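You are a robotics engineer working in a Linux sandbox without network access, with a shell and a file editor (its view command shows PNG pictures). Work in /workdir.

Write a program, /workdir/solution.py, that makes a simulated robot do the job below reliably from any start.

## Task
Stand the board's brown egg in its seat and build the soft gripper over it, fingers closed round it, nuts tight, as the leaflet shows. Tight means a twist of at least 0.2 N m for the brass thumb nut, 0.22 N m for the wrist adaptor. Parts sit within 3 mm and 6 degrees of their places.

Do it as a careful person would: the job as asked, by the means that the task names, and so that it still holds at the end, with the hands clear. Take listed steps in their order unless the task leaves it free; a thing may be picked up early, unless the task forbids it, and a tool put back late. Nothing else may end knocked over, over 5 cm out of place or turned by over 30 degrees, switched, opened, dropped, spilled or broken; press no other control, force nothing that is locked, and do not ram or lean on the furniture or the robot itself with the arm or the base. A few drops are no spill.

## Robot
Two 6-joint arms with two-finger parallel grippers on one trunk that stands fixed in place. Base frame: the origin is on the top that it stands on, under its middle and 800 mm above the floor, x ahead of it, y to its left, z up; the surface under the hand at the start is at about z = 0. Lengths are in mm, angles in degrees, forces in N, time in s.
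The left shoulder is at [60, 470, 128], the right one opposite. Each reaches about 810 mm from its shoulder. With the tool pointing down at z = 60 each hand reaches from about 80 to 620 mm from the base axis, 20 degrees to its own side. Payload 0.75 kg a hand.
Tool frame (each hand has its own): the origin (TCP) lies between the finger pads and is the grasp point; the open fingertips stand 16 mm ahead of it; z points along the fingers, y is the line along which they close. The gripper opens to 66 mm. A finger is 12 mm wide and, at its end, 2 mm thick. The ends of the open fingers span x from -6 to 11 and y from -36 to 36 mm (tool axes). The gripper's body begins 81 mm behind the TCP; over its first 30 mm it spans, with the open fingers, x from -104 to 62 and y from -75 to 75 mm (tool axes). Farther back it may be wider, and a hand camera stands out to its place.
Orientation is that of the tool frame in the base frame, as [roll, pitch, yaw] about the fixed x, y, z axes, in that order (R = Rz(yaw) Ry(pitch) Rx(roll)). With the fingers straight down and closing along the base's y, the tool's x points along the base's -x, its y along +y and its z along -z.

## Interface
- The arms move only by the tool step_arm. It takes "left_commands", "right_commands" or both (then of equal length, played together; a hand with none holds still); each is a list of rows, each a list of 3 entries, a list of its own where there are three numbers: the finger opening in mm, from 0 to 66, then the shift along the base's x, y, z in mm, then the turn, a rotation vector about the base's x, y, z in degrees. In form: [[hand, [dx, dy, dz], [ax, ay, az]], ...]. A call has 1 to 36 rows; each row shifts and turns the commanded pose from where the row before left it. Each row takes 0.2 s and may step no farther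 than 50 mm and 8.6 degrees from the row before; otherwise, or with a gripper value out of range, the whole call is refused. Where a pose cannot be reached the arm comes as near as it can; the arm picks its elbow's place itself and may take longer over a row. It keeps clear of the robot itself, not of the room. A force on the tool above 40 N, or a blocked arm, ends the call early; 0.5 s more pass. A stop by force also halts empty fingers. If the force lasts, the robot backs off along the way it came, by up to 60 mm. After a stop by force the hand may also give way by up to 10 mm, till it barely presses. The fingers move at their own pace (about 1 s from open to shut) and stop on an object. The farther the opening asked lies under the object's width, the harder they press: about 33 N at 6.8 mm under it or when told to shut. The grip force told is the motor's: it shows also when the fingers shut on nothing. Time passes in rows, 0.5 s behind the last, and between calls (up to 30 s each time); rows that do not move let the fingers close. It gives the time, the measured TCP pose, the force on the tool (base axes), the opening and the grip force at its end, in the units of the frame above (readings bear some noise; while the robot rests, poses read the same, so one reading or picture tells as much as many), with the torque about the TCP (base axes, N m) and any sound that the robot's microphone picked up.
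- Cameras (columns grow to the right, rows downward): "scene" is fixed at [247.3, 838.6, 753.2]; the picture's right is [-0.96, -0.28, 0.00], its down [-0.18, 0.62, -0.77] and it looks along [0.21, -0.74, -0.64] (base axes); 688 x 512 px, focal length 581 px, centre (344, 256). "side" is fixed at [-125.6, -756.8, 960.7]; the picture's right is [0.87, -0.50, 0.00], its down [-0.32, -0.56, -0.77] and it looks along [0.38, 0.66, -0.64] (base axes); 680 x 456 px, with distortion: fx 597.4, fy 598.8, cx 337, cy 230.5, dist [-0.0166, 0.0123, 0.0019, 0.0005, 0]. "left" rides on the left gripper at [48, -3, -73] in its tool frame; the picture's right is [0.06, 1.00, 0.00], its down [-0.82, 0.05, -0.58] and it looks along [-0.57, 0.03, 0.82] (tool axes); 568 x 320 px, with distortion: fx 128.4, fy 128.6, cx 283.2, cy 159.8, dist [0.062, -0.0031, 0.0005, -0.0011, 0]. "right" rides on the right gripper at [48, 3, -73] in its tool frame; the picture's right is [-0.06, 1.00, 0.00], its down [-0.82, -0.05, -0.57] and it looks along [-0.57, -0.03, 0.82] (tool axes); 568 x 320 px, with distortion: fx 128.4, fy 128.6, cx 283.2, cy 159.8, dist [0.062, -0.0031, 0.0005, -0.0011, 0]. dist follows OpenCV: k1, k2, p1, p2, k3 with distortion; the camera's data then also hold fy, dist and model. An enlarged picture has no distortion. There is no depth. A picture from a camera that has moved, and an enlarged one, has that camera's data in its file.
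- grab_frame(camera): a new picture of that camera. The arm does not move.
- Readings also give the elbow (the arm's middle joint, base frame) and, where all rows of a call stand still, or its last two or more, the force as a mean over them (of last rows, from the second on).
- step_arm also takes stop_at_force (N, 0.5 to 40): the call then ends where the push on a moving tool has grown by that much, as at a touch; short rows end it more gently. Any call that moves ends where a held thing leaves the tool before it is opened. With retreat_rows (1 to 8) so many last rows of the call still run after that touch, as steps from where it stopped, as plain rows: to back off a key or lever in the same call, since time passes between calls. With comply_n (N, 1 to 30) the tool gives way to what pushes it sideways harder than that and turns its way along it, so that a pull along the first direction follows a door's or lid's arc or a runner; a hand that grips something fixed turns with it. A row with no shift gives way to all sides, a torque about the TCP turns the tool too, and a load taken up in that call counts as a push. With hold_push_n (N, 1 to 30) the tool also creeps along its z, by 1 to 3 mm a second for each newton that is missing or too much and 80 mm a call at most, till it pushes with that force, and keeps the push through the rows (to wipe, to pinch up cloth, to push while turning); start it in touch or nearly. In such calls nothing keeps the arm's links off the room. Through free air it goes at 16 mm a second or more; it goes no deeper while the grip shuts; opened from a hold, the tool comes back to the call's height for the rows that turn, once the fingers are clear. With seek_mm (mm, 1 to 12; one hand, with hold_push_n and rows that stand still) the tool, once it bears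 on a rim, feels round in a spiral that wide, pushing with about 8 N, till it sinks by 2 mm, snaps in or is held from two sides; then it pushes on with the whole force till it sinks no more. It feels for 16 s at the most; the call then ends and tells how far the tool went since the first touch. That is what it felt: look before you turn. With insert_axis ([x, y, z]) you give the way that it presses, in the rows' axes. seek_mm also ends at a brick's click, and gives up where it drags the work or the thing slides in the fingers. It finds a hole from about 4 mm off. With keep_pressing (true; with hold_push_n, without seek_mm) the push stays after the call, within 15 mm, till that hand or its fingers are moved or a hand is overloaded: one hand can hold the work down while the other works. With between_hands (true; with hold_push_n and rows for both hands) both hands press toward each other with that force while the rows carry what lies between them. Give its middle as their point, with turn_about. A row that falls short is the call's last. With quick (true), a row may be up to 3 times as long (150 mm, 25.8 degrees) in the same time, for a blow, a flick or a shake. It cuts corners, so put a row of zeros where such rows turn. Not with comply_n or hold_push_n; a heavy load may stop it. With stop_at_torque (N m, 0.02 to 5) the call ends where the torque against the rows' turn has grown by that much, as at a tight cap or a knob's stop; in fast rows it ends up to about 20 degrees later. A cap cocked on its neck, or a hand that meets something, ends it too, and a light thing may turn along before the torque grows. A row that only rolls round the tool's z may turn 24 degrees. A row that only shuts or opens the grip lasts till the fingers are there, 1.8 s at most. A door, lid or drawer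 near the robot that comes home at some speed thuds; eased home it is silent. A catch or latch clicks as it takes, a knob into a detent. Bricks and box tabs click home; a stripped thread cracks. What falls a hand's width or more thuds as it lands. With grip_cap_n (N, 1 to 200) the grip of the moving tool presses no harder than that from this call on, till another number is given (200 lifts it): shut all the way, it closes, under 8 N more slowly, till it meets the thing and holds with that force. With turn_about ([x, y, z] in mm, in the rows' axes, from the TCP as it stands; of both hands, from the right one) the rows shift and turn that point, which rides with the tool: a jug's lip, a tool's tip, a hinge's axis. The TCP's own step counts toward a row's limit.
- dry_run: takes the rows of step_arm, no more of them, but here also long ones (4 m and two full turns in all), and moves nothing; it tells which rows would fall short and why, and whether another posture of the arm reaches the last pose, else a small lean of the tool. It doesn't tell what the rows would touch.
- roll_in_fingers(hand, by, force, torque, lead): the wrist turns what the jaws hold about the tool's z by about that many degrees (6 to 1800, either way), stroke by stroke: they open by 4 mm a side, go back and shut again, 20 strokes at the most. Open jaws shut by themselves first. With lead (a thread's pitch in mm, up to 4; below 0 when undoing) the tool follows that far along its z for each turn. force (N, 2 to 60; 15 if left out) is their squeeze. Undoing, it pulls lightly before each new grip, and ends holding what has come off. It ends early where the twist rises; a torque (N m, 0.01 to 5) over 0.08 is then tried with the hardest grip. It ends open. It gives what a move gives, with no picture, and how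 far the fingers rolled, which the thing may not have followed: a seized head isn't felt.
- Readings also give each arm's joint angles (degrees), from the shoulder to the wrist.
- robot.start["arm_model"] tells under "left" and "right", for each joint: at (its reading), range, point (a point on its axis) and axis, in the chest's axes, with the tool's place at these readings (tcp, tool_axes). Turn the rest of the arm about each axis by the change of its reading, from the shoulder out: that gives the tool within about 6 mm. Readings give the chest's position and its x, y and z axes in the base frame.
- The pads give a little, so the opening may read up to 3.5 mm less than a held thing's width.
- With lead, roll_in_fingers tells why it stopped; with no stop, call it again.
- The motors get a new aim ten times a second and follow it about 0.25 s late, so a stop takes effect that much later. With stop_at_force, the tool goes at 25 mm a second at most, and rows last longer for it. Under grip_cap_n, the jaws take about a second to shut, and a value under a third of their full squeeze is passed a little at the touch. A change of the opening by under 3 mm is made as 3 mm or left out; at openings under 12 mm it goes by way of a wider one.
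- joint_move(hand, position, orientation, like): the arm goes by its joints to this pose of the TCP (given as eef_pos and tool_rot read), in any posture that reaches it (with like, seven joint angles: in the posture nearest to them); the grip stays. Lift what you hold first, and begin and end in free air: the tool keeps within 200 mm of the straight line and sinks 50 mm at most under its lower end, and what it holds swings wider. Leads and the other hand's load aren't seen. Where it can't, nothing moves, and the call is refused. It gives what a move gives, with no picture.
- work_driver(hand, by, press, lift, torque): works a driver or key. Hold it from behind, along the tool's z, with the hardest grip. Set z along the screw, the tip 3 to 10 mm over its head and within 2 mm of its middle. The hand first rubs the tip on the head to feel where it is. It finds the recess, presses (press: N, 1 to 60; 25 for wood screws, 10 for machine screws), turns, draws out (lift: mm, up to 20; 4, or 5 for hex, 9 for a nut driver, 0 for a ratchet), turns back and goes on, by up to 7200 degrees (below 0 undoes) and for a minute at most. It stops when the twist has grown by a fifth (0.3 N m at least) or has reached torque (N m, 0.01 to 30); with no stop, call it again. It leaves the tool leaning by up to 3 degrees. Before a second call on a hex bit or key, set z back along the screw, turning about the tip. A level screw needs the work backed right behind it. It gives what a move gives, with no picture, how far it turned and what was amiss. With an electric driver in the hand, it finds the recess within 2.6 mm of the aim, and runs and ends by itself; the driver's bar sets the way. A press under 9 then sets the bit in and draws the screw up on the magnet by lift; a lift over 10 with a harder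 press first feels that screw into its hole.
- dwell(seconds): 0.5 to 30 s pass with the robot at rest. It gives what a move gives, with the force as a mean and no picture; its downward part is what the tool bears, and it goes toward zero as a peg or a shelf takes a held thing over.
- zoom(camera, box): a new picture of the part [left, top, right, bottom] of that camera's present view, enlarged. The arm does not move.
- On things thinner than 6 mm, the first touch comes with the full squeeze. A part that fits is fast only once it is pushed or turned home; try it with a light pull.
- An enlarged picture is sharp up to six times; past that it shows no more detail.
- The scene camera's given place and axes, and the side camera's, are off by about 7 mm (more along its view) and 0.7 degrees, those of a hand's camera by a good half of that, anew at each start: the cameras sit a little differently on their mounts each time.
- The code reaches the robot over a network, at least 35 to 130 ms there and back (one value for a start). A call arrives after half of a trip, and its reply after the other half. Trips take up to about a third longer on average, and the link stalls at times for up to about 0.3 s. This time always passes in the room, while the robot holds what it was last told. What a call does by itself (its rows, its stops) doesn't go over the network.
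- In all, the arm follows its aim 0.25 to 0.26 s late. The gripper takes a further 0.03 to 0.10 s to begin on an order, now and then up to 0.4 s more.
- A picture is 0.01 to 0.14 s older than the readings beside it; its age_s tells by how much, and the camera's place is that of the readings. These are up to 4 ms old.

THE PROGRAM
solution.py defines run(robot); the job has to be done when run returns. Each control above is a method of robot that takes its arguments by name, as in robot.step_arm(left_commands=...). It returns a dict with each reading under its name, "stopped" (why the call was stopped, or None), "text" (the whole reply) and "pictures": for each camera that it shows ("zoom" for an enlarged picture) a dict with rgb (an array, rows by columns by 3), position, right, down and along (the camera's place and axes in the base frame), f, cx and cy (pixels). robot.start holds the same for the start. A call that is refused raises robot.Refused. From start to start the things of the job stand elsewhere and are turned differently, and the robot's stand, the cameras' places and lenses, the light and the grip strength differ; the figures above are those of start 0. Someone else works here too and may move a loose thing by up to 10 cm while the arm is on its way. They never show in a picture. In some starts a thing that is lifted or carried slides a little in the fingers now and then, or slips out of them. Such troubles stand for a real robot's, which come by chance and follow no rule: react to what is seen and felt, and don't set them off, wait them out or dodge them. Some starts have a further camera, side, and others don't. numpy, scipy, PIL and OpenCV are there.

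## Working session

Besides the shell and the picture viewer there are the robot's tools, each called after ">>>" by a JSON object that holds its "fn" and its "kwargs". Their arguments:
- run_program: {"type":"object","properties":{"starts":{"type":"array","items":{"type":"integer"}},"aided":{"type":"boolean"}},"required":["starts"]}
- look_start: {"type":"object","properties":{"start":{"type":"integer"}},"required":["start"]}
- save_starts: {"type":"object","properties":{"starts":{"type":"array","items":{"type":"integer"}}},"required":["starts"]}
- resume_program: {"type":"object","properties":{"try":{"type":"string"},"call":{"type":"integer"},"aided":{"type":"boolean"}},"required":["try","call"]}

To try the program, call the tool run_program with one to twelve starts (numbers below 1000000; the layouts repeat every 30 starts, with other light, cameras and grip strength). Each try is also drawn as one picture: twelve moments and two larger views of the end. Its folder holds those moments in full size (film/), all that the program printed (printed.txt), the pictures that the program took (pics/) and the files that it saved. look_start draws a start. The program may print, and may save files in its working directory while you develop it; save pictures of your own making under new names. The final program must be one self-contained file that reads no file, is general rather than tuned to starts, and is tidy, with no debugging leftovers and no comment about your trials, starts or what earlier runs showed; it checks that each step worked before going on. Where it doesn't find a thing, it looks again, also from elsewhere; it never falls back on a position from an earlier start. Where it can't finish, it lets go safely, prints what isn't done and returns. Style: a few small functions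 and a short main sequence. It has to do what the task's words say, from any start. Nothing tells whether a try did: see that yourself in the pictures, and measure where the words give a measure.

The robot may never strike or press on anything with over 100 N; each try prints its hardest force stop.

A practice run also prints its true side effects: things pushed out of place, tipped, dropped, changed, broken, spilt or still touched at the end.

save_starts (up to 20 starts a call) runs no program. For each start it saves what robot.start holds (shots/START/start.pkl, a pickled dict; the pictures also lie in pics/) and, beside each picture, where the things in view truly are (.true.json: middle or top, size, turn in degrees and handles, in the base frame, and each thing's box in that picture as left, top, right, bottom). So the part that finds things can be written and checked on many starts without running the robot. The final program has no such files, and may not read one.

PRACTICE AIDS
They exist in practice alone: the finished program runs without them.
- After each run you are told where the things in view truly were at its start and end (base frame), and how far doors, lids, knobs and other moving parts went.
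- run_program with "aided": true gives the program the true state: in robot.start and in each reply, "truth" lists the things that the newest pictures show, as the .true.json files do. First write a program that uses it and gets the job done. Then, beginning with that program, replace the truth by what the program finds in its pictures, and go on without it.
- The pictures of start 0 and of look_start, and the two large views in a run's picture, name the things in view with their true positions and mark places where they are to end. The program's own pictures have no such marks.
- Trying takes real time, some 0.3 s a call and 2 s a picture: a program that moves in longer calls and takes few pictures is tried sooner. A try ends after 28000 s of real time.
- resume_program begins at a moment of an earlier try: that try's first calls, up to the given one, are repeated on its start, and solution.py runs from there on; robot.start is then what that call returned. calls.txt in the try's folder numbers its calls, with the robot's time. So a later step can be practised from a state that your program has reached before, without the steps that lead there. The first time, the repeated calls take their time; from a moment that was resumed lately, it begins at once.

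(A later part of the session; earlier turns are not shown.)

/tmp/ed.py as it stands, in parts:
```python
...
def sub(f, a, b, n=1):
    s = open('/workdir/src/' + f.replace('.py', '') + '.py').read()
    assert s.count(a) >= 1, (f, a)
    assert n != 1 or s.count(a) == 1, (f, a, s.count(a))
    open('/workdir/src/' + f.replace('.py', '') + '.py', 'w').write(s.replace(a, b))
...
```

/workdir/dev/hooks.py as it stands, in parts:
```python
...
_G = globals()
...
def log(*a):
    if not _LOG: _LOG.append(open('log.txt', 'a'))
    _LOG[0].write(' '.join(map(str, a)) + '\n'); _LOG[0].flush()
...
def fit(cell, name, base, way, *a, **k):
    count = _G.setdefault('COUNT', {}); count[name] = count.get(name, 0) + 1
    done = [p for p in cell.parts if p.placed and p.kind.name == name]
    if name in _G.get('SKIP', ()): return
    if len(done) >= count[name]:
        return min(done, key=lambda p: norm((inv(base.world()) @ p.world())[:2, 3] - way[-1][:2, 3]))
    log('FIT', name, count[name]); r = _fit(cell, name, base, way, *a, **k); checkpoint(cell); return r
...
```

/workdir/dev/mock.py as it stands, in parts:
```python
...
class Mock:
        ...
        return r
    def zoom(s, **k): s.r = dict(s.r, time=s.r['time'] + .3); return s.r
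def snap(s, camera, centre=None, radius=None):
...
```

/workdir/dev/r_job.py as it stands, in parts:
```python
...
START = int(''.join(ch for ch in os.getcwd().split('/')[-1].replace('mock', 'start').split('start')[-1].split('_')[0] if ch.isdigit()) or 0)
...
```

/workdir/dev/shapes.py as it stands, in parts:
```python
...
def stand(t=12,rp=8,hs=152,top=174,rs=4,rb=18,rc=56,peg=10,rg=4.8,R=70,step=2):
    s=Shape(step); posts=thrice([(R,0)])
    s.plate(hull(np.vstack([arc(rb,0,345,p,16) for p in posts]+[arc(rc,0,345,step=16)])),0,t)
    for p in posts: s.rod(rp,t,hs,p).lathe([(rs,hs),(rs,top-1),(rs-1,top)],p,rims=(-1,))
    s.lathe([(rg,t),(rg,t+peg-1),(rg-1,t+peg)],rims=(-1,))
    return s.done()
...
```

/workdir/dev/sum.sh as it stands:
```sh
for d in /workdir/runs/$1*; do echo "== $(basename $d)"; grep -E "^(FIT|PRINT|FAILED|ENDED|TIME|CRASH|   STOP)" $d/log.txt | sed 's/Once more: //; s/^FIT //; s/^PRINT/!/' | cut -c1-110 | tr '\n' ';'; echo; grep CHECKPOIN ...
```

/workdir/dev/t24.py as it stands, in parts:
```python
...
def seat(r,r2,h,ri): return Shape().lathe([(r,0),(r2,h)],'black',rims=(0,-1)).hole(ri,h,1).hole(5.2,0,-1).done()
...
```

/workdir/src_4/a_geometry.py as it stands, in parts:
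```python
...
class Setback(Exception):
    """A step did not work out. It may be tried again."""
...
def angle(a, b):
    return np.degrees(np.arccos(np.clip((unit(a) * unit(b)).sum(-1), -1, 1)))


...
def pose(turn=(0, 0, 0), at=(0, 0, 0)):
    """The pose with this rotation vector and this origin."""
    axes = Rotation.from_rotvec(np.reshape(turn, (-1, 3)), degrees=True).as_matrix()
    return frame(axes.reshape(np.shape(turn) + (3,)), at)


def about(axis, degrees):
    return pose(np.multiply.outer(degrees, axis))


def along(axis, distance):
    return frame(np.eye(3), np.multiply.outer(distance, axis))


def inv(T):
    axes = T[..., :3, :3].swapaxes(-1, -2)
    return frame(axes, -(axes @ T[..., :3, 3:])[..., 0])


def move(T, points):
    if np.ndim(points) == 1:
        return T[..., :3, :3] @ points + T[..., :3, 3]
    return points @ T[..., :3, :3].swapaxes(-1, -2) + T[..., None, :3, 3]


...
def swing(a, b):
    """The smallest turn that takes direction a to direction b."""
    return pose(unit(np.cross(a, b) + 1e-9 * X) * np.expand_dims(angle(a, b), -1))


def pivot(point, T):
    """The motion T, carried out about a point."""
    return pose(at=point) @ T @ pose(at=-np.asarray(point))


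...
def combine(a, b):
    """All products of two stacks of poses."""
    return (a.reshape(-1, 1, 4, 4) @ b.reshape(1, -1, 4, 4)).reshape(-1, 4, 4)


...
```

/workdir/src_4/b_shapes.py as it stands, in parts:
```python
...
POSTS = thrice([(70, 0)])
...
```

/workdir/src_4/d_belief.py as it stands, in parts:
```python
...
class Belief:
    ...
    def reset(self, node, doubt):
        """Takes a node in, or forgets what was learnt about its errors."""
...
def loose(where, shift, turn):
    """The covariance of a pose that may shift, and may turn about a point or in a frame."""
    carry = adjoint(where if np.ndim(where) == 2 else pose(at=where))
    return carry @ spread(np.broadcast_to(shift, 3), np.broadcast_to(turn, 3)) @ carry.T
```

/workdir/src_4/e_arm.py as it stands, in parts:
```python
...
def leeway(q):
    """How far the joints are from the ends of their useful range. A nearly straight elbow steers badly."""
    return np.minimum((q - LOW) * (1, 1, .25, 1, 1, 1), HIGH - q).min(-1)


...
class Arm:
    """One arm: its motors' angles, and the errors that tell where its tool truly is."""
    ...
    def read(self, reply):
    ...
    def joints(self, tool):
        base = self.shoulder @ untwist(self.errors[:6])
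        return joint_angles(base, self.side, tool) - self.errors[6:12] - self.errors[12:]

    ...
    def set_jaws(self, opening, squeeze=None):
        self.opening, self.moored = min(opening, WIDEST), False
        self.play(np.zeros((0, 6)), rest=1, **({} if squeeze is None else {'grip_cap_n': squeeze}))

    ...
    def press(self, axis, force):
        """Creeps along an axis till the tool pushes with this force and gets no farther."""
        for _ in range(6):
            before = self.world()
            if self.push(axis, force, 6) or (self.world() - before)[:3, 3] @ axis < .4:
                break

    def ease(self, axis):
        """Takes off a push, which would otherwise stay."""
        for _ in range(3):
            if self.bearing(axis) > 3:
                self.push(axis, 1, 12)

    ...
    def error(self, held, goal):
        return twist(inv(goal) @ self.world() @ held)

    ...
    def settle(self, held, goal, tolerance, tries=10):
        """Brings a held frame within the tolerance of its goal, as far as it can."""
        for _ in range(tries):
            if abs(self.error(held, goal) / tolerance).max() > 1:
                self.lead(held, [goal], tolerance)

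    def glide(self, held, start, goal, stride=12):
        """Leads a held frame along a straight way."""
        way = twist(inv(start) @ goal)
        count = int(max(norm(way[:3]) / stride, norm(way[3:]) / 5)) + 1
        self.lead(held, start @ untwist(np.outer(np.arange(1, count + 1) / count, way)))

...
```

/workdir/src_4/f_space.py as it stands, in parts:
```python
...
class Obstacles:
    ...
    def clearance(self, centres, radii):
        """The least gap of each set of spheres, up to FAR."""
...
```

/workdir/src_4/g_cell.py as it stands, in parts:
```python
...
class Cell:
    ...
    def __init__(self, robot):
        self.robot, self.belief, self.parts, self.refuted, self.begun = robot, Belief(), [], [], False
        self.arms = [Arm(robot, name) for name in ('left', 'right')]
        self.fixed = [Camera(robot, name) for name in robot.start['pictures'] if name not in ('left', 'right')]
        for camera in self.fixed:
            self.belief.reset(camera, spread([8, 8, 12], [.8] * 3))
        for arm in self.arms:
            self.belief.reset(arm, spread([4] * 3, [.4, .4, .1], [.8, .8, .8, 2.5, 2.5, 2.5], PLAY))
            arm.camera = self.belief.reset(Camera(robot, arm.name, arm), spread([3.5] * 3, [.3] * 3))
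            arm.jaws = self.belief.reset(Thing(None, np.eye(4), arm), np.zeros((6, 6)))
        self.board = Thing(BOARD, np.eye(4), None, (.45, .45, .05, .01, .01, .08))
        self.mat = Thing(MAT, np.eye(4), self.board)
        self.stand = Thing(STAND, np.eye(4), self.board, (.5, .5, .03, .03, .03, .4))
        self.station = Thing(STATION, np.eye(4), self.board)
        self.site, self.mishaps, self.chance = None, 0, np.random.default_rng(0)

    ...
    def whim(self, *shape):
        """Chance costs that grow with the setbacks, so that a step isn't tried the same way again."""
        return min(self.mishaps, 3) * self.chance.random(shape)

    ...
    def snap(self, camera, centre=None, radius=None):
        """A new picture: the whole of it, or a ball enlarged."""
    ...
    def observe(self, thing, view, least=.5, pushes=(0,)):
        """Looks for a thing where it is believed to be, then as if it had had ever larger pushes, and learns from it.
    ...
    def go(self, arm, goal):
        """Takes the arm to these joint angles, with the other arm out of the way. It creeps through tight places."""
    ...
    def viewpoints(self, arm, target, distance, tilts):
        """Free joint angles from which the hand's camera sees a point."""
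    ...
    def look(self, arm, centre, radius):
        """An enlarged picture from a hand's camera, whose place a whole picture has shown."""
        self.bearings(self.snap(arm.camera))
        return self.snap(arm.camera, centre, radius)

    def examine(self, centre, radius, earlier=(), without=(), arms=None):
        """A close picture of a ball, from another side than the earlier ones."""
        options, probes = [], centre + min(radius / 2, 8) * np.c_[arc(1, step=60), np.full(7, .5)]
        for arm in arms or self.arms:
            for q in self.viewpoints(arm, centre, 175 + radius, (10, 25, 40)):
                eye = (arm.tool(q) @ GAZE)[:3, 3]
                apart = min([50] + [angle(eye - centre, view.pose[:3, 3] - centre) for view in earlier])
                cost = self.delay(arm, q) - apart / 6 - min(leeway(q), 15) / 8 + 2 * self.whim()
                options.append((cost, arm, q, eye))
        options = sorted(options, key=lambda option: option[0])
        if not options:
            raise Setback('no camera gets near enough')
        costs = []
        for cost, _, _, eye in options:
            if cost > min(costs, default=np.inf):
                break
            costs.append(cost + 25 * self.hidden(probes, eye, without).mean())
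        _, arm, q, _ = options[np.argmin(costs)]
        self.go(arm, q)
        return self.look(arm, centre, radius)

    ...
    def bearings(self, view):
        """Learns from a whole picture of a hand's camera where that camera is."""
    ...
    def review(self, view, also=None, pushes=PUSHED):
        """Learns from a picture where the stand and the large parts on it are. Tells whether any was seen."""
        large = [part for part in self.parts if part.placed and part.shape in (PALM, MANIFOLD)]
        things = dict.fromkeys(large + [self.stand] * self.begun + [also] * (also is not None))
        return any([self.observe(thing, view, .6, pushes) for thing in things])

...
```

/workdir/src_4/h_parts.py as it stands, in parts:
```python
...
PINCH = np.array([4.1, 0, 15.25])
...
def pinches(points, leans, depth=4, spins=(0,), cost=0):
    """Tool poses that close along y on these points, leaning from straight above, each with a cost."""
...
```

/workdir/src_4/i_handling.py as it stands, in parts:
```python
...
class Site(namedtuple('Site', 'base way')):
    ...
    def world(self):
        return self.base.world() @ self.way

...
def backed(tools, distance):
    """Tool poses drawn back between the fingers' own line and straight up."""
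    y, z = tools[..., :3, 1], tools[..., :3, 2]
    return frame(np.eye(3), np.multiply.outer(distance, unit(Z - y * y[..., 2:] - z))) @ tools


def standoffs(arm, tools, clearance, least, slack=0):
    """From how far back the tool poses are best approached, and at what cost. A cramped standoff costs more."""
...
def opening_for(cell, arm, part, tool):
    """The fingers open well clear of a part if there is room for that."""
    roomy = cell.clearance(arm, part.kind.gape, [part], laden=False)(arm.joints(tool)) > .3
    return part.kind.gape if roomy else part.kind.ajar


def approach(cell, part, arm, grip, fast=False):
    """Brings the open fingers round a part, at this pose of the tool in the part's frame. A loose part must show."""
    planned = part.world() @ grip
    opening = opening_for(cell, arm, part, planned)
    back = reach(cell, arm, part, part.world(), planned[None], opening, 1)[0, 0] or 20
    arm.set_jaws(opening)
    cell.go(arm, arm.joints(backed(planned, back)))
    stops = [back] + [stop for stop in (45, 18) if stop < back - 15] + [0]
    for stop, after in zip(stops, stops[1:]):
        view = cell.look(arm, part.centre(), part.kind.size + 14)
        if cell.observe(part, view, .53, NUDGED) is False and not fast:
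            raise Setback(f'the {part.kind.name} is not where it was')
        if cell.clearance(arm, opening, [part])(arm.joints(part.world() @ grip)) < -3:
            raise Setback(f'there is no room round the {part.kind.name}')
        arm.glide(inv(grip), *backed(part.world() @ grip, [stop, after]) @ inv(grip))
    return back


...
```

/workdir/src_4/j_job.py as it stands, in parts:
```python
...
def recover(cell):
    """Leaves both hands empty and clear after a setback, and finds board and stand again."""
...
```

```bash
cd /workdir; cat > /tmp/e1.py <<'E'
exec(open('/tmp/ed.py').read())
sub('g_cell', "def examine(self, centre, radius, earlier=(), without=(), arms=None):", "def examine(self, centre, radius, earlier=(), without=(), tilts=(10, 25, 40)):")
sub('g_cell', """        for arm in arms or self.arms:
            for q in self.viewpoints(arm, centre, 175 + radius, (10, 25, 40)):""", """        for arm in self.arms:
            for q in self.viewpoints(arm, centre, 175 + radius, tilts):""")
sub('i_handling', '''def approach(cell, part, arm, grip, fast=False):''', '''def approach(cell, part, arm, grip, fast=False, opening=None):''')
sub('i_handling', '''    opening = opening_for(cell, arm, part, planned)
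    back =''', '''    opening = opening or opening_for(cell, arm, part, planned)
    back =''')
s = open('/workdir/src/i_handling.py').read().rstrip('\n')
s += '''


# -------------------------------------------------------------------------------------- minding the egg

EGG_PIVOT, SHOULDER_HEIGHT, SHOULDER_RADIUS = 20.5 * Z, 41, 18.5


def upright(egg):
    """The pose that the egg has when it is rolled upright in its seat."""
    T = egg.world()
    return pivot(move(T, EGG_PIVOT), swing(T[:3, 2], egg.parent.world()[:3, 2])) @ T


def leans(cell, egg, limit):
    """Whether the egg leans by more than a limit. It is looked at from as many sides as it takes to tell."""
    egg.local[:3, 3] += EGG_SEATED + EGG_PIVOT - move(egg.local, EGG_PIVOT)
    cell.belief.reset(egg, loose(EGG_PIVOT, .3, (4, 4, 0)))
    views = []
    for camera in cell.fixed + [None] * 3:
        centre = move(egg.world(), 36 * Z)
        views.append(cell.snap(camera, centre, 100) if camera else cell.examine(centre, 50, views, [egg], (40, 52, 64)))
        cell.review(views[-1])
        cell.observe(egg, views[-1], .6)
        tilt, doubt = angle(egg.local[:3, 2], Z), np.linalg.eigvalsh(cell.belief.doubt(egg, egg.parent)[3:5, 3:5])[1] ** .5
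        if doubt < 1 or tilt + 1.5 * doubt < limit:
            break
    return tilt > limit


def cradles(opening):
    """Tool poses, in the frame of an egg, with which the two fingertips just touch its shoulder from one side."""
    touch = pose(at=(-np.sqrt(SHOULDER_RADIUS ** 2 - opening ** 2 / 4), 0, SHOULDER_HEIGHT))
    corners = np.array([pose(at=(-9, 0, -15.25)), about(Z, 180) @ pose(at=(.8, 0, -15.25))])
    return combine(combine(about(Z, np.arange(0, 360, 60)), touch @ about(Y, np.arange(85, 126, 5))), corners)


def nudge(cell, egg):
    """Nudges the egg upright from the side toward which it leans, and holds it there till it has settled."""
    options = []
    for arm, opening in product(cell.arms, (28, 32, 35)):
        tools = cell.stand.world() @ pose(at=EGG_SEATED) @ cradles(opening)
        room = cell.clearance(arm, opening, [egg])
        costs = standoffs(arm, tools @ along(Z, -8), room, 50)[1] + 6 / room(arm.joints(tools)).clip(1e-3, 6)
        aside = angle(tools[:, :3, 2] * (1, 1, 0), egg.world()[:3, 2] * (-1, -1, 0))
        costs += (aside - np.degrees(np.arcsin(opening / 2 / SHOULDER_RADIUS)) + 5).clip(0) / 1.5 + opening / 3
        costs += 99 * (leeway(arm.joints(tools)) < 1) + cell.whim(len(costs))
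        options.append((costs.min(), arm, opening, tools[costs.argmin()]))
    cost, arm, opening, tool = min(options, key=lambda option: option[0])
    if cost > 70:
        raise Setback('no hand gets at the egg')
    grip = inv(upright(egg)) @ tool
    back = approach(cell, egg, arm, inv(egg.world()) @ tool @ along(Z, -8), True, opening)
    cell.observe(egg, cell.look(arm, egg.centre(), 45), .6)
    goal, ready = upright(egg), upright(egg) @ grip @ along(Z, -8)
    arm.glide(inv(grip), ready @ inv(grip), goal, 2.5)
    arm.settle(pose(at=PINCH), goal @ grip @ pose(at=PINCH), np.array([.5, .4, .4, 2, 2, 2]), 6)
    arm.read(cell.robot.dwell(seconds=6))
    egg.local = inv(egg.parent.world()) @ goal
    arm.glide(pose(), goal @ grip, ready, 3)
    arm.glide(pose(), ready, backed(ready, back), 12)
'''
open('/workdir/src/i_handling.py', 'w').write(s + '\n')
sub('i_handling', "EGG_PIVOT, SHOULDER_HEIGHT, SHOULDER_RADIUS = 20.5 * Z, 41, 18.5", "EGG_SEATED, EGG_PIVOT, SHOULDER_HEIGHT, SHOULDER_RADIUS = 31.7 * Z, 20.5 * Z, 41, 18.5")
E
python3 /tmp/e1.py; sed -n 1,18p src/a_geometry.py; sed -n 28,35p src/a_geometry.py; sed -n 83,101p src/a_geometry.py; grep -n "arms=" src/*.py dev/hooks.py
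```

```text
"""Builds the soft gripper on its trial stand, round the board's egg.

Every thing is a small model of edges and convex solids. The models are fitted to the edges in the camera
pictures, and one Kalman filter keeps the places of the things together with the errors of arms and cameras.
Lengths are in mm, angles in degrees, and poses are 4 x 4 matrices, often stacked.
"""
from collections import namedtuple
from functools import lru_cache
from itertools import islice

import cv2
import numpy as np
from scipy.sparse.csgraph import dijkstra
from scipy.spatial import ConvexHull
from scipy.spatial.transform import Rotation

cv2.setNumThreads(1)
X, Y, Z = np.eye(3)
def unit(v):
    return v / np.maximum(norm(v, axis=-1, keepdims=True), 1e-12)


def angle(a, b):
    return np.degrees(np.arccos(np.clip((unit(a) * unit(b)).sum(-1), -1, 1)))


def swing(a, b):
    """The smallest turn that takes direction a to direction b."""
    return pose(unit(np.cross(a, b) + 1e-9 * X) * np.expand_dims(angle(a, b), -1))


def pivot(point, T):
    """The motion T, carried out about a point."""
    return pose(at=point) @ T @ pose(at=-np.asarray(point))


def spread(*sigmas):
    return np.diag(np.square(np.hstack(sigmas)).astype(float))


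def combine(a, b):
    """All products of two stacks of poses."""
    return (a.reshape(-1, 1, 4, 4) @ b.reshape(1, -1, 4, 4)).reshape(-1, 4, 4)
```

```bash
cd /workdir; sed -i 's/^from itertools import islice/from itertools import islice, product/' src/a_geometry.py; cat > dev/config.py <<'E'
LIMIT = 800
def peek(tag):
    c = _G['CELL']
    for camera in c.fixed:
        c.snap(camera, move(c.stand.world(), 60 * Z), 60); th = c.robot.last.get('truth') or []
        th = th.get('things', []) if isinstance(th, dict) else th
        if any(t.get('name') == 'test egg' for t in th): break
    log('   peek', tag, c.robot.n, 't %.0f' % c.robot.time, 'true', _G.get('_TILT'))
def measure(c, egg, tag, limit=0):
    t = c.robot.time; leans(c, egg, limit); z = egg.local[:3, 2]
    log('MEASURE', tag, 'est %.1f dir %.0f' % (angle(z, Z), np.degrees(np.arctan2(z[1], z[0]))), 'true', _G.get('_TILT'), 'doubt', np.sqrt(np.diag(c.belief.doubt(egg, c.stand)).clip(0)), 'pivot', move(egg.local, EGG_PIVOT), 'took %.0f' % (c.robot.time - t))
    return angle(z, Z)
_nestle = nestle
def nestle(c, arm, site):
    _nestle(c, arm, site)
    if START % 2: arm.press(-Z, 10); arm.ease(-Z)
_upright = upright
def build(c):
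    global upright
    rng = np.random.default_rng(START)
    fit(c, 'seat', c.stand, along(Z, [25, 12]), insert)
    egg = fit(c, 'egg', c.stand, along(Z, [38, 31.7]), nestle)
    def tip():
        global upright
        d = move(about(Z, rng.uniform(0, 360)), X); keep = egg.local.copy()
        T = _upright(egg); tilted = pivot(move(T, EGG_PIVOT), swing(Z, Z + .14 * d)) @ T
        egg.local = inv(c.stand.world()) @ pivot(move(T, EGG_PIVOT), swing(Z, Z - .05 * d)) @ T
        calls = []
        def upright(e):
            calls.append(1); return _upright(e) if len(calls) == 1 else pose(at=3 * d) @ _upright(e)
        log('TIP toward %.0f' % np.degrees(np.arctan2(d[1], d[0])))
        try: nudge(c, egg)
        finally: upright = _upright
        egg.local = inv(c.stand.world()) @ tilted
    measure(c, egg, 'placed'); tip(); measure(c, egg, 'tipped')
    arm = c.arms[0]; arm.set_jaws(0, 10)
    tops = c.stand.world() @ pose(at=(*POSTS[1], 184)) @ pinches([0 * Z], [0, 15, -15], 0, range(0, 360, 30))[0][0]
    top = tops[leeway(arm.joints(tops)).argmax()]
    c.go(arm, arm.joints(backed(top, 30))); c.bearings(c.snap(arm.camera)); arm.glide(pose(), arm.world(), top, 8); peek('above')
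    arm.press(-Z, 2); log('   z', (inv(c.stand.world()) @ arm.world() @ pose(at=PINCH))[:3, 3]); peek('touch')
    for k in range(3): c.robot.dwell(seconds=15); peek('resting on post')
    arm.glide(pose(), arm.world(), backed(top, 40), 8)
    for k in range(7):
        try:
            if measure(c, egg, 'round %d' % k) < 2.5: tip(); measure(c, egg, 'tipped')
            t = c.robot.time; nudge(c, egg); log('NUDGED took %.0f' % (c.robot.time - t))
        except Setback as e: log('SETBACK', e); recover(c)
    measure(c, egg, 'end')
_approach = approach
def approach(cell, part, arm, grip, fast=False, opening=None):
    if opening:
        z = (part.world() @ grip)[:3, 2]; log('   cage', arm.name, opening, 'from %.0f lean %.0f' % (np.degrees(np.arctan2(-z[1], -z[0])), angle(z, -Z)), 'x', (part.world() @ grip)[2, 0].round())
    return _approach(cell, part, arm, grip, fast, opening)
_settle = Arm.settle
def _s(s, held, goal, tol, tries=10):
    r = _settle(s, held, goal, tol, tries)
    if tries == 6 and s.load is None: log('   settled', s.robot.n, s.error(held, goal), 'w %.1f' % s.width, 'true', _G.get('_TILT'))
    return r
Arm.settle = _s
E
sed -i 's/^    def zoom(s, \*\*k)/    def dwell(s, **k): s.r = dict(s.r, time=s.r["time"] + k["seconds"]); return s.r\n    def zoom(s, **k)/' dev/mock.py
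export OMP_NUM_THREADS=1; python3 build.py hooks.py r_job.py; cd dev; timeout 500 python3 mock.py 2; grep -E "MEASURE|cage|TIP|NUDGED|SETBACK|CRASH|Error|File|settled" /tmp/mock2/log.txt | head -40
```

```text
MEASURE placed est 0.0 dir 0 true None doubt [1.5 1.5 0.3 4.  4.  0. ] pivot [ 0.   0.  52.2] took 16
TIP toward 94
   cage right 28 from -120 lean 65 x -1.0
   settled 194 [ 0.1 -0.2 -0.3 -0.2 -0.2  0.4] w 28.0 true None
MEASURE tipped est 8.0 dir 94 true None doubt [1.5 1.5 0.3 4.  4.  0. ] pivot [ 0.   0.  52.2] took 22
MEASURE round 0 est 8.0 dir 94 true None doubt [1.5 1.5 0.3 4.  4.  0. ] pivot [ 0.   0.  52.2] took 11
   cage left 28 from 60 lean 85 x -1.0
   settled 277 [ 0.2  0.   0.   0.  -0.1 -0. ] w 28.0 true None
NUDGED took 30
MEASURE round 1 est 0.0 dir -176 true None doubt [1.5 1.5 0.3 4.  4.  0. ] pivot [ 0.   0.  52.2] took 15
TIP toward 107
   cage right 28 from -120 lean 65 x -1.0
   settled 322 [ 0.2 -0.1 -0.4 -0.1 -0.1  0.1] w 28.0 true None
MEASURE tipped est 8.0 dir 107 true None doubt [1.5 1.5 0.3 4.  4.  0. ] pivot [ 0.   0.  52.2] took 22
   cage left 32 from 60 lean 85 x -1.0
   settled 368 [ 0.1  0.2 -0.1  0.  -0.1 -0.1] w 32.0 true None
NUDGED took 37
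MEASURE round 2 est 0.0 dir -163 true None doubt [1.5 1.5 0.3 4.  4.  0. ] pivot [ 0.   0.  52.2] took 15
TIP toward -67
   cage left 32 from 60 lean 85 x -1.0
   settled 406 [ 0.2  0.1 -0.4  0.  -0.3  0.1] w 32.0 true None
MEASURE tipped est 8.0 dir -67 true None doubt [1.5 1.5 0.3 4.  4.  0. ] pivot [ 0.   0.  52.2] took 15
   cage right 32 from -120 lean 65 x -1.0
   settled 452 [ 0.1 -0.2 -0.4 -0.2 -0.3  0.4] w 32.0 true None
NUDGED took 42
MEASURE round 3 est 0.0 dir -157 true None doubt [1.5 1.5 0.3 4.  4.  0. ] pivot [ 0.   0.  52.2] took 21
TIP toward 33
   cage right 28 from 180 lean 60 x 1.0
   settled 495 [ 0.   0.4 -0.   0.2 -0.   0.1] w 28.0 true None
MEASURE tipped est 8.0 dir 33 true None doubt [1.5 1.5 0.3 4.  4.  0. ] pivot [ 0.   0.  52.2] took 12
   cage left 28 from 60 lean 85 x -1.0
   settled 533 [ 0.2  0.  -0.1 -0.2 -0.2 -0.1] w 28.0 true None
NUDGED took 32
MEASURE round 4 est 0.0 dir -57 true None doubt [1.5 1.5 0.3 4.  4.  0. ] pivot [ 0.   0.  52.2] took 15
TIP toward -144
   cage left 28 from 60 lean 85 x -1.0
   settled 571 [ 0.1 -0.  -0.1 -0.  -0.2  0. ] w 28.0 true None
MEASURE tipped est 8.0 dir -144 true None doubt [1.5 1.5 0.3 4.  4.  0. ] pivot [ 0.   0.  52.2] took 15
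   cage right 28 from 180 lean 60 x 1.0
   settled 610 [ 0.   0.4 -0.   0.2 -0.1  0.2] w 28.0 true None
```

```bash
cd /workdir; sed -i 's/combine(combine(about(Z, np.arange(0, 360, 60)), touch @/combine(combine(THREEFOLD, touch @/' src/i_handling.py; python3 build.py hooks.py r_job.py
```

```text
(no output)
```

>>> {"fn": "run_program", "kwargs": {"starts": [0,1,2,3,8,13], "aided": true}}

```text
start 0: the program ran to its end; ended at 814 s after 670 calls; force stops 0; side effects: none; picture: runs/049_start0/film.png
truly, at the start (base frame, mm): egg seat middle [219.0, 205.0, 18.0], turned 95.0 degrees; test egg middle [342.0, 362.0, 51.0], turned 94.0 degrees; gripper palm middle [490.0, 352.0, 52.0], turned -42.0 degrees; bellows finger middle [457.0, -44.0, 109.0], turned 0.0 degrees; seal ring middle [518.0, -156.0, 21.0], turned 102.0 degrees; bellows finger middle [457.0, -100.0, 109.0], turned 0.0 degrees; seal ring middle [413.0, -22.0, 28.0], turned 82.0 degrees; bellows finger middle [457.0, -156.0, 109.0], turned 0.0 degrees; seal ring middle [282.0, 184.0, 28.0], turned -9.0 degrees; air manifold middle [280.0, -65.0, 29.0], turned -90.0 degrees; brass thumb nut middle [347.0, 276.0, 30.0], turned -73.0 degrees; brass thumb nut middle [295.0, 284.0, 30.0], turned -174.0 degrees; brass thumb nut middle [263.0, 66.0, 30.0], turned -74.0 degrees; wrist adaptor middle [302.0, -194.0, 45.0], turned -32.0 degrees; inlet coupling middle [195.0, 256.0, 7.0], turned 111.0 degrees; trial stand middle [376.0, 100.0, 110.0], turned -90.0 degrees
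truly, at the end (base frame, mm): egg seat middle [359.0, 99.0, 49.0], turned -67.0 degrees; test egg middle [360.0, 100.0, 83.0], turned -77.0 degrees; gripper palm middle [489.0, 351.0, 52.0], turned -42.0 degrees; bellows finger middle [456.0, -45.0, 109.0], turned 0.0 degrees; seal ring middle [518.0, -157.0, 21.0], turned 102.0 degrees; bellows finger middle [456.0, -101.0, 109.0], turned 0.0 degrees; seal ring middle [413.0, -23.0, 28.0], turned 82.0 degrees; bellows finger middle [456.0, -157.0, 109.0], turned 0.0 degrees; seal ring middle [281.0, 183.0, 28.0], turned -9.0 degrees; air manifold middle [280.0, -66.0, 29.0], turned -90.0 degrees; brass thumb nut middle [346.0, 275.0, 30.0], turned -73.0 degrees; brass thumb nut middle [294.0, 283.0, 30.0], turned -174.0 degrees; brass thumb nut middle [262.0, 65.0, 30.0], turned -74.0 degrees; inlet coupling middle [195.0, 256.0, 7.0], turned 111.0 degrees; left soft finger tip middle [305.0, -654.0, 108.0], turned to -0.0 degrees (shut 0.0, open 40.0); left soft finger upper link middle [305.0, -653.0, 85.0], turned to -0.1 degrees (shut 0.0, open 40.0)
truly, parts that move: left soft finger lower link turns from 0 (shut) to 40 (open) degrees: -0.1 at the start, -0.1 to -0.1 on the way, -0.1 at the end; left soft finger tip turns from 0 (shut) to 40 (open) degrees: -0 at the start, -0 to -0 on the way, -0 at the end; left soft finger upper link turns from 0 (shut) to 40 (open) degrees: -0.1 at the start, -0.1 to -0.1 on the way, -0.1 at the end

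start 1: the program ran to its end; ended at 731 s after 575 calls; force stops 0; side effects: none; picture: runs/049_start1/film.png
truly, at the start (base frame, mm): egg seat middle [217.0, 31.0, 18.0], turned 91.0 degrees; test egg middle [73.0, 232.0, 20.0], turned -135.0 degrees; gripper palm middle [501.0, 202.0, 52.0], turned 166.0 degrees; bellows finger middle [456.0, -144.0, 109.0], turned 0.0 degrees; seal ring middle [340.0, 204.0, 28.0], turned 77.0 degrees; bellows finger middle [456.0, -200.0, 109.0], turned 0.0 degrees; seal ring middle [397.0, -149.0, 28.0], turned -166.0 degrees; bellows finger middle [456.0, -256.0, 109.0], turned 0.0 degrees; seal ring middle [502.0, -144.0, 28.0], turned 51.0 degrees; air manifold middle [376.0, -286.0, 29.0], turned 49.0 degrees; brass thumb nut middle [347.0, 260.0, 30.0], turned -90.0 degrees; brass thumb nut middle [478.0, 90.0, 30.0], turned -5.0 degrees; brass thumb nut middle [269.0, 113.0, 30.0], turned 53.0 degrees; wrist adaptor middle [253.0, -336.0, 21.0], turned 0.0 degrees; inlet coupling middle [332.0, 101.0, 30.0], turned 3.0 degrees; trial stand middle [376.0, 0.0, 110.0], turned -90.0 degrees
truly, at the end (base frame, mm): egg seat middle [360.0, -2.0, 49.0], turned -111.0 degrees; test egg middle [360.0, -2.0, 83.0], turned 30.0 degrees; gripper palm middle [501.0, 201.0, 52.0], turned 166.0 degrees; bellows finger middle [457.0, -146.0, 109.0], turned 0.0 degrees; seal ring middle [340.0, 202.0, 28.0], turned 77.0 degrees; bellows finger middle [457.0, -202.0, 109.0], turned 0.0 degrees; seal ring middle [397.0, -151.0, 28.0], turned -166.0 degrees; bellows finger middle [457.0, -257.0, 109.0], turned 0.0 degrees; seal ring middle [503.0, -145.0, 28.0], turned 51.0 degrees; air manifold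 middle [376.0, -287.0, 29.0], turned 49.0 degrees; brass thumb nut middle [347.0, 258.0, 30.0], turned -90.0 degrees; brass thumb nut middle [478.0, 88.0, 30.0], turned -4.0 degrees; brass thumb nut middle [269.0, 111.0, 30.0], turned 53.0 degrees; wrist adaptor middle [253.0, -336.0, 21.0], turned 0.0 degrees; inlet coupling middle [333.0, 100.0, 30.0], turned 3.0 degrees; small brown mushroom middle [325.0, 474.0, 21.0], turned -50.0 degrees
truly, parts that move: egg box lid turns from 0 (shut) to 150 (open) degrees: -0 at the start, -0 to -0 on the way, -0 at the end; left soft finger tip turns from 0 (shut) to 40 (open) degrees: -0 at the start, -0 to -0 on the way, -0 at the end

start 2: the program ran to its end; ended at 749 s after 623 calls; force stops 0; side effects: none; picture: runs/049_start2/film.png
truly, at the start (base frame, mm): egg seat middle [343.0, 213.0, 37.0], turned 69.0 degrees; test egg middle [280.0, 208.0, 53.0], turned -90.0 degrees; gripper palm middle [483.0, 190.0, 52.0], turned 140.0 degrees; bellows finger middle [457.0, -194.0, 109.0], turned 0.0 degrees; seal ring middle [514.0, -186.0, 23.0], turned -37.0 degrees; bellows finger middle [457.0, -250.0, 109.0], turned 0.0 degrees; seal ring middle [397.0, -331.0, 28.0], turned -132.0 degrees; bellows finger middle [457.0, -306.0, 109.0], turned 0.0 degrees; seal ring middle [349.0, -184.0, 28.0], turned 4.0 degrees; air manifold middle [259.0, -206.0, 29.0], turned -90.0 degrees; brass thumb nut middle [275.0, -21.0, 30.0], turned 77.0 degrees; brass thumb nut middle [343.0, 150.0, 30.0], turned -90.0 degrees; brass thumb nut middle [267.0, 72.0, 30.0], turned 37.0 degrees; wrist adaptor middle [315.0, -340.0, 45.0], turned 14.0 degrees; inlet coupling middle [349.0, 56.0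, 30.0], turned 166.0 degrees; trial stand middle [376.0, -50.0, 110.0], turned -90.0 degrees
truly, at the end (base frame, mm): egg seat middle [362.0, -50.0, 49.0], turned -160.0 degrees; test egg middle [362.0, -50.0, 83.0], turned -127.0 degrees; gripper palm middle [485.0, 190.0, 52.0], turned 140.0 degrees; bellows finger middle [458.0, -194.0, 109.0], turned 0.0 degrees; seal ring middle [517.0, -188.0, 21.0], turned -90.0 degrees; bellows finger middle [458.0, -250.0, 109.0], turned 0.0 degrees; seal ring middle [399.0, -331.0, 28.0], turned -132.0 degrees; bellows finger middle [458.0, -306.0, 109.0], turned 0.0 degrees; seal ring middle [351.0, -184.0, 28.0], turned 4.0 degrees; air manifold middle [261.0, -206.0, 29.0], turned -90.0 degrees; brass thumb nut middle [277.0, -21.0, 30.0], turned 77.0 degrees; brass thumb nut middle [345.0, 150.0, 30.0], turned -90.0 degrees; brass thumb nut middle [269.0, 72.0, 30.0], turned 37.0 degrees; wrist adaptor middle [317.0, -340.0, 45.0], turned 14.0 degrees; inlet coupling middle [350.0, 56.0, 30.0], turned 166.0 degrees; small brown mushroom middle [328.0, 548.0, 20.0], turned 109.0 degrees

start 3: the program ran to its end; ended at 800 s after 664 calls; force stops 0; side effects: none; picture: runs/049_start3/film.png
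truly, at the start (base frame, mm): egg seat middle [218.0, 192.0, 37.0], turned 23.0 degrees; test egg middle [507.0, 23.0, 34.0], turned -105.0 degrees; gripper palm middle [455.0, 263.0, 52.0], turned -69.0 degrees; bellows finger middle [407.0, -144.0, 109.0], turned 0.0 degrees; seal ring middle [383.0, -317.0, 12.0], turned -2.0 degrees; bellows finger middle [407.0, -200.0, 109.0], turned 0.0 degrees; seal ring middle [421.0, -77.0, 28.0], turned -175.0 degrees; bellows finger middle [406.0, -256.0, 109.0], turned 0.0 degrees; seal ring middle [451.0, -166.0, 28.0], turned -118.0 degrees; air manifold middle [226.0, -167.0, 29.0], turned 174.0 degrees; brass thumb nut middle [443.0, 137.0, 30.0], turned -21.0 degrees; brass thumb nut middle [310.0, 210.0, 30.0], turned 41.0 degrees; brass thumb nut middle [289.0, 261.0, 30.0], turned -99.0 degrees; wrist adaptor middle [336.0, -118.0, 45.0], turned -74.0 degrees; inlet coupling middle [198.0, 18.0, 30.0], turned -141.0 degrees; trial stand middle [326.0, 0.0, 110.0], turned -90.0 degrees
truly, at the end (base frame, mm): egg seat middle [311.0, -2.0, 49.0], turned 31.0 degrees; test egg middle [311.0, -2.0, 83.0], turned -91.0 degrees; gripper palm middle [456.0, 262.0, 52.0], turned -69.0 degrees; bellows finger middle [408.0, -145.0, 109.0], turned 0.0 degrees; seal ring middle [383.0, -317.0, 12.0], turned -2.0 degrees; bellows finger middle [408.0, -201.0, 109.0], turned 0.0 degrees; seal ring middle [422.0, -78.0, 28.0], turned -175.0 degrees; bellows finger middle [408.0, -257.0, 109.0], turned 0.0 degrees; seal ring middle [452.0, -167.0, 28.0], turned -118.0 degrees; air manifold middle [227.0, -169.0, 29.0], turned 174.0 degrees; brass thumb nut middle [444.0, 136.0, 30.0], turned -21.0 degrees; brass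 thumb nut middle [311.0, 209.0, 30.0], turned 41.0 degrees; brass thumb nut middle [290.0, 260.0, 30.0], turned -99.0 degrees; wrist adaptor middle [337.0, -119.0, 45.0], turned -74.0 degrees; inlet coupling middle [199.0, 16.0, 30.0], turned -141.0 degrees; white mushroom middle [342.0, 505.0, 18.0], turned -132.0 degrees

start 8: the program ran to its end; ended at 672 s after 573 calls; force stops 0; side effects: none; picture: runs/049_start8/film.png
truly, at the start (base frame, mm): egg seat middle [439.0, 91.0, 37.0], turned -111.0 degrees; test egg middle [282.0, 318.0, 51.0], turned -35.0 degrees; gripper palm middle [398.0, 250.0, 52.0], turned -90.0 degrees; bellows finger middle [407.0, -94.0, 109.0], turned 0.0 degrees; seal ring middle [464.0, -138.0, 19.0], turned 145.0 degrees; bellows finger middle [407.0, -150.0, 109.0], turned 0.0 degrees; seal ring middle [423.0, 20.0, 28.0], turned -77.0 degrees; bellows finger middle [407.0, -206.0, 109.0], turned 0.0 degrees; seal ring middle [366.0, -151.0, 28.0], turned 17.0 degrees; air manifold middle [230.0, -115.0, 29.0], turned -90.0 degrees; brass thumb nut middle [391.0, 365.0, 27.0], turned 4.0 degrees; brass thumb nut middle [200.0, -24.0, 30.0], turned 14.0 degrees; brass thumb nut middle [451.0, -40.0, 30.0], turned 6.0 degrees; wrist adaptor middle [314.0, -139.0, 45.0], turned 178.0 degrees; inlet coupling middle [129.0, 162.0, 7.0], turned -60.0 degrees; trial stand middle [326.0, 50.0, 110.0], turned -90.0 degrees
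truly, at the end (base frame, mm): egg seat middle [310.0, 49.0, 49.0], turned -167.0 degrees; test egg middle [310.0, 50.0, 83.0], turned 137.0 degrees; gripper palm middle [398.0, 250.0, 52.0], turned -90.0 degrees; bellows finger middle [407.0, -94.0, 109.0], turned 0.0 degrees; seal ring middle [464.0, -138.0, 19.0], turned 145.0 degrees; bellows finger middle [407.0, -150.0, 109.0], turned 0.0 degrees; seal ring middle [423.0, 20.0, 28.0], turned -76.0 degrees; bellows finger middle [407.0, -206.0, 109.0], turned 0.0 degrees; seal ring middle [366.0, -151.0, 28.0], turned 17.0 degrees; air manifold middle [230.0, -116.0, 29.0], turned -90.0 degrees; brass thumb nut middle [391.0, 365.0, 27.0], turned 4.0 degrees; brass thumb nut middle [200.0, -24.0, 30.0], turned 14.0 degrees; brass thumb nut middle [451.0, -40.0, 30.0], turned 6.0 degrees; wrist adaptor middle [314.0, -139.0, 45.0], turned 178.0 degrees; inlet coupling middle [129.0, 162.0, 7.0], turned -60.0 degrees; left soft finger tip middle [255.0, -704.0, 108.0], turned to -0.0 degrees (shut 0.0, open 40.0)
truly, parts that move: left soft finger tip turns from 0 (shut) to 40 (open) degrees: -0 at the start, -0 to -0 on the way, -0 at the end

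start 13: the program ran to its end; ended at 807 s after 671 calls; force stops 0; side effects: none; picture: runs/049_start13/film.png
truly, at the start (base frame, mm): egg seat middle [254.0, 108.0, 37.0], turned -78.0 degrees; test egg middle [204.0, 427.0, 20.0], turned -49.0 degrees; gripper palm middle [496.0, 506.0, 52.0], turned -103.0 degrees; bellows finger middle [457.0, 106.0, 109.0], turned 0.0 degrees; seal ring middle [192.0, 325.0, 5.0], turned 79.0 degrees; bellows finger middle [457.0, 50.0, 109.0], turned 0.0 degrees; seal ring middle [305.0, 117.0, 28.0], turned -177.0 degrees; bellows finger middle [457.0, -6.0, 109.0], turned 0.0 degrees; seal ring middle [490.0, -64.0, 11.0], turned 114.0 degrees; air manifold middle [397.0, -7.0, 29.0], turned 94.0 degrees; brass thumb nut middle [306.0, 448.0, 30.0], turned 107.0 degrees; brass thumb nut middle [339.0, 384.0, 30.0], turned 124.0 degrees; brass thumb nut middle [273.0, 247.0, 30.0], turned 83.0 degrees; wrist adaptor middle [215.0, -29.0, 21.0], turned 86.0 degrees; inlet coupling middle [366.0, 561.0, 21.0], turned 75.0 degrees; trial stand middle [376.0, 250.0, 110.0], turned -90.0 degrees
truly, at the end (base frame, mm): egg seat middle [362.0, 249.0, 49.0], turned -38.0 degrees; test egg middle [364.0, 249.0, 83.0], turned -65.0 degrees; gripper palm middle [497.0, 505.0, 52.0], turned -103.0 degrees; bellows finger middle [458.0, 105.0, 109.0], turned 0.0 degrees; seal ring middle [192.0, 325.0, 5.0], turned 79.0 degrees; bellows finger middle [458.0, 49.0, 109.0], turned 0.0 degrees; seal ring middle [307.0, 116.0, 28.0], turned -177.0 degrees; bellows finger middle [458.0, -7.0, 109.0], turned 0.0 degrees; seal ring middle [488.0, -64.0, 11.0], turned 140.0 degrees; air manifold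 middle [399.0, -8.0, 29.0], turned 94.0 degrees; brass thumb nut middle [308.0, 447.0, 30.0], turned 107.0 degrees; brass thumb nut middle [341.0, 383.0, 30.0], turned 124.0 degrees; brass thumb nut middle [275.0, 246.0, 30.0], turned 83.0 degrees; wrist adaptor middle [215.0, -29.0, 21.0], turned 86.0 degrees; inlet coupling middle [366.0, 561.0, 21.0], turned 75.0 degrees; left soft finger tip middle [305.0, -504.0, 108.0], turned to -0.0 degrees (shut 0.0, open 40.0)
truly, parts that move: left soft finger tip turns from 0 (shut) to 40 (open) degrees: -0 at the start, -0 to -0 on the way, -0 at the end; right soft finger tip turns from 0 (shut) to 40 (open) degrees: -0 at the start, -0 to -0 on the way, -0 at the end; force gauge slides from 0 (shut) to 65 (open) mm: 65 at the start, 65 to 65 on the way, 65 at the end
```

```bash
cd /workdir; for s in 0 1 2; do echo == $s; grep -E "MEASURE|cage|TIP|NUDGED|SETBACK|CRASH|Error|settled|peek|SOUND|   z |PRINT" runs/049_start$s/log.txt | sed 's/doubt \[[^]]*\]//' | cut -c1-110; done
```

```text
== 0
MEASURE placed est 1.4 dir -160 true 1  pivot [ 0.3 -0.4 52.3] took 13
TIP toward -131
   cage left 28 from 60 lean 85 x -1.0
   settled 229 [-0.5 -0.4 -0.2  0.8 -0.3  0.4] w 27.0 true 3
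MEASURE tipped est 2.3 dir -143 true 1  pivot [-0.1  0.1 52.5] took 13
   peek above 258 t 325 true 1
   z [-36.7  60.2 174.8]
   peek touch 262 t 330 true 1
   peek resting on post 264 t 346 true 1
   peek resting on post 266 t 361 true 1
   peek resting on post 268 t 377 true 0
MEASURE round 0 est 1.0 dir -156 true 0  pivot [-0.1  0.  52.4] took 9
TIP toward 97
   cage left 35 from 180 lean 60 x 1.0
   settled 304 [ 0.2 -0.2 -0.4 -0.5  0.2 -0.4] w 34.9 true 2
MEASURE tipped est 1.9 dir 14 true 2  pivot [ 0.1  0.2 52.4] took 10
   cage left 32 from 60 lean 85 x -1.0
   settled 347 [-0.5 -0.6  0.1  0.7 -0.4  0.1] w 32.0 true 2
NUDGED took 28
MEASURE round 1 est 1.2 dir -18 true 2  pivot [ 0.   0.2 52.5] took 12
TIP toward 15
   cage left 28 from 180 lean 60 x -1.0
   settled 391 [ 0.6  0.1  0.1 -1.   0.4  0.1] w 27.7 true 4
MEASURE tipped est 3.6 dir 1 true 3  pivot [ 0.4 -0.  52.3] took 11
   cage left 35 from 60 lean 85 x -1.0
   settled 435 [ 0.6  0.4 -0.1 -1.1  0.9  0.6] w 34.6 true 2
NUDGED took 36
MEASURE round 2 est 2.0 dir -39 true 3  pivot [ 0.1 -0.2 52.5] took 12
TIP toward 6
   cage left 28 from 180 lean 60 x -1.0
   settled 476 [ 0.4  0.3 -0.   0.1 -0.  -0.4] w 28.1 true 3
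MEASURE tipped est 3.6 dir -3 true 3  pivot [ 0.4 -0.1 52.3] took 11
   cage left 35 from 60 lean 85 x -1.0
   settled 520 [ 0.6 -0.2  1.  -0.2  0.4 -0.7] w 34.9 true 2
NUDGED took 37
MEASURE round 3 est 2.1 dir -37 true 3  pivot [-0.1 -0.2 52.4] took 12
TIP toward -67
   cage left 32 from 60 lean 85 x -1.0
   settled 562 [ 0.1  0.3  0.2  0.4 -0.7 -0.1] w 32.0 true 7
MEASURE tipped est 5.9 dir -14 true 7  pivot [ 0.2 -0.1 52.2] took 14
   cage left 35 from 60 lean 85 x -1.0
   settled 605 [ 0.8  0.  -0.2  0.7 -0.1 -0.7] w 34.9 true 5
NUDGED took 34
MEASURE round 4 est 3.5 dir -10 true 5  pivot [-0.1  0.3 52.3] took 13
   cage left 35 from 60 lean 80 x -1.0
   settled 649 [-1.  -0.7  0.4  0.5 -0.2 -0.1] w 34.9 true 3
NUDGED took 36
== 1
MEASURE placed est 2.0 dir 58 true 3  pivot [ 0.1 -0.5 52.3] took 8
TIP toward -176
   cage left 32 from 60 lean 85 x -1.0
   settled 229 [-0.3 -1.   0.3  0.7  0.  -0.7] w 31.8 true 5
MEASURE tipped est 3.6 dir 117 true 4  pivot [-0.1 -0.2 52.3] took 16
   peek above 257 t 320 true 4
   z [-35.3  61.  174.9]
   peek touch 261 t 326 true 4
   peek resting on post 263 t 342 true 4
   peek resting on post 265 t 357 true 5
   peek resting on post 267 t 373 true 5
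MEASURE round 0 est 4.2 dir 111 true 5  pivot [-0.1 -0.1 52.4] took 11
   cage left 32 from 60 lean 85 x -1.0
   settled 308 [-0.7  0.1  0.4  0.8 -0.4 -0.3] w 31.8 true 5
NUDGED took 34
MEASURE round 1 est 3.8 dir 111 true 5  pivot [-0.2 -0.2 52.4] took 16
   cage left 32 from 60 lean 85 x -1.0
   settled 351 [ 0.1  0.2 -1.   1.3  0.1  0.4] w 31.8 true 5
NUDGED took 34
MEASURE round 2 est 3.7 dir 111 true 5  pivot [-0.2 -0.2 52.4] took 16
   cage left 32 from 60 lean 85 x -1.0
   settled 394 [ 0.2  0.6 -0.4  0.6  0.1 -0.1] w 31.8 true 4
NUDGED took 34
MEASURE round 3 est 3.7 dir 110 true 5  pivot [-0.2 -0.3 52.3] took 16
   cage left 32 from 60 lean 85 x -1.0
   settled 431 [ 0.1 -0.4 -0.  -0.1  0.  -0. ] w 31.8 true 5
NUDGED took 29
MEASURE round 4 est 3.7 dir 110 true 5  pivot [-0.2 -0.3 52.3] took 15
   cage left 32 from 60 lean 85 x -1.0
   settled 474 [ 0.6  0.4  0.5  0.7 -0.1  0.5] w 32.2 true 4
NUDGED took 33
MEASURE round 5 est 3.2 dir 103 true 4  pivot [-0.  -0.5 52.3] took 16
   cage left 28 from 60 lean 80 x -1.0
   settled 514 [ 0.2  0.   0.1 -1.3  0.2  1. ] w 28.9 true 4
NUDGED took 31
MEASURE round 6 est 3.2 dir 107 true 4  pivot [-0.  -0.4 52.3] took 16
   cage left 32 from 60 lean 85 x -1.0
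   settled 551 [-0.1  0.2 -0.2  0.7 -0.6  1. ] w 31.8 true 4
NUDGED took 29
MEASURE end est 3.1 dir 106 true 4  pivot [-0.  -0.4 52.3] took 15
== 2
MEASURE placed est 3.2 dir -178 true 4  pivot [ 0.7  0.2 52.4] took 16
TIP toward 94
   cage right 35 from 180 lean 60 x 1.0
   settled 230 [-0.5 -0.2  0.5 -0.2  0.   0. ] w 36.3 true 5
MEASURE tipped est 7.3 dir 160 true 7  pivot [ 0.1  0.2 52.1] took 12
   peek above 259 t 325 true 7
   z [-35.7  60.6 175.2]
   peek touch 262 t 328 true 7
   peek resting on post 264 t 344 true 7
   peek resting on post 266 t 360 true 7
   peek resting on post 268 t 375 true 7
MEASURE round 0 est 7.1 dir 168 true 7  pivot [ 0.1  0.1 52.1] took 15
   cage right 28 from 180 lean 60 x 1.0
   settled 311 [-1.4  0.5  0.9  0.1 -0.3 -0.6] w 27.4 true 2
NUDGED took 45
MEASURE round 1 est 3.1 dir 158 true 4  pivot [ 0.5  0.1 52.1] took 11
   cage right 28 from 179 lean 60 x 1.0
   settled 354 [ 0.6  0.6  0.4 -0.6  0.9 -1. ] w 27.4 true 1
NUDGED took 31
MEASURE round 2 est 2.0 dir -178 true 3  pivot [ 0.4  0.  52.3] took 11
TIP toward 107
   cage right 35 from 179 lean 60 x 1.0
   settled 397 [-0.8  0.3  0.5  0.2 -0.3 -0.5] w 34.6 true 5
MEASURE tipped est 5.7 dir 138 true 5  pivot [ 0.2  0.2 52.3] took 12
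   cage right 28 from 179 lean 60 x 1.0
   settled 440 [-0.  -0.8  0.   0.4 -0.7 -0.1] w 28.4 true 4
NUDGED took 34
MEASURE round 3 est 3.3 dir 152 true 4  pivot [ 0.6  0.1 52.3] took 11
   cage right 28 from 179 lean 60 x 1.0
   settled 477 [-0.2  0.1 -0.4 -0.1  0.2 -0.3] w 28.1 true 4
NUDGED took 27
MEASURE round 4 est 3.3 dir 149 true 4  pivot [ 0.6  0.1 52.3] took 11
   cage right 28 from 179 lean 60 x 1.0
   settled 519 [ 0.2  0.1  0.2  0.2 -1.1  0.2] w 28.1 true 3
NUDGED took 30
MEASURE round 5 est 4.0 dir 147 true 5  pivot [ 0.7  0.1 52.2] took 11
   cage right 28 from 179 lean 60 x 1.0
   settled 557 [-0.1 -0.   0.2  0.1  0.2 -0.4] w 28.1 true 4
NUDGED took 27
MEASURE round 6 est 3.2 dir 153 true 4  pivot [ 0.7  0.  52.2] took 11
   cage right 28 from 179 lean 60 x 1.0
   settled 600 [-1.4 -0.4 -0.  -0.3 -0.2 -0.9] w 28.1 true 4
NUDGED took 32
MEASURE end est 3.3 dir 164 true 5  pivot [ 0.8 -0.  52.2] took 11
```

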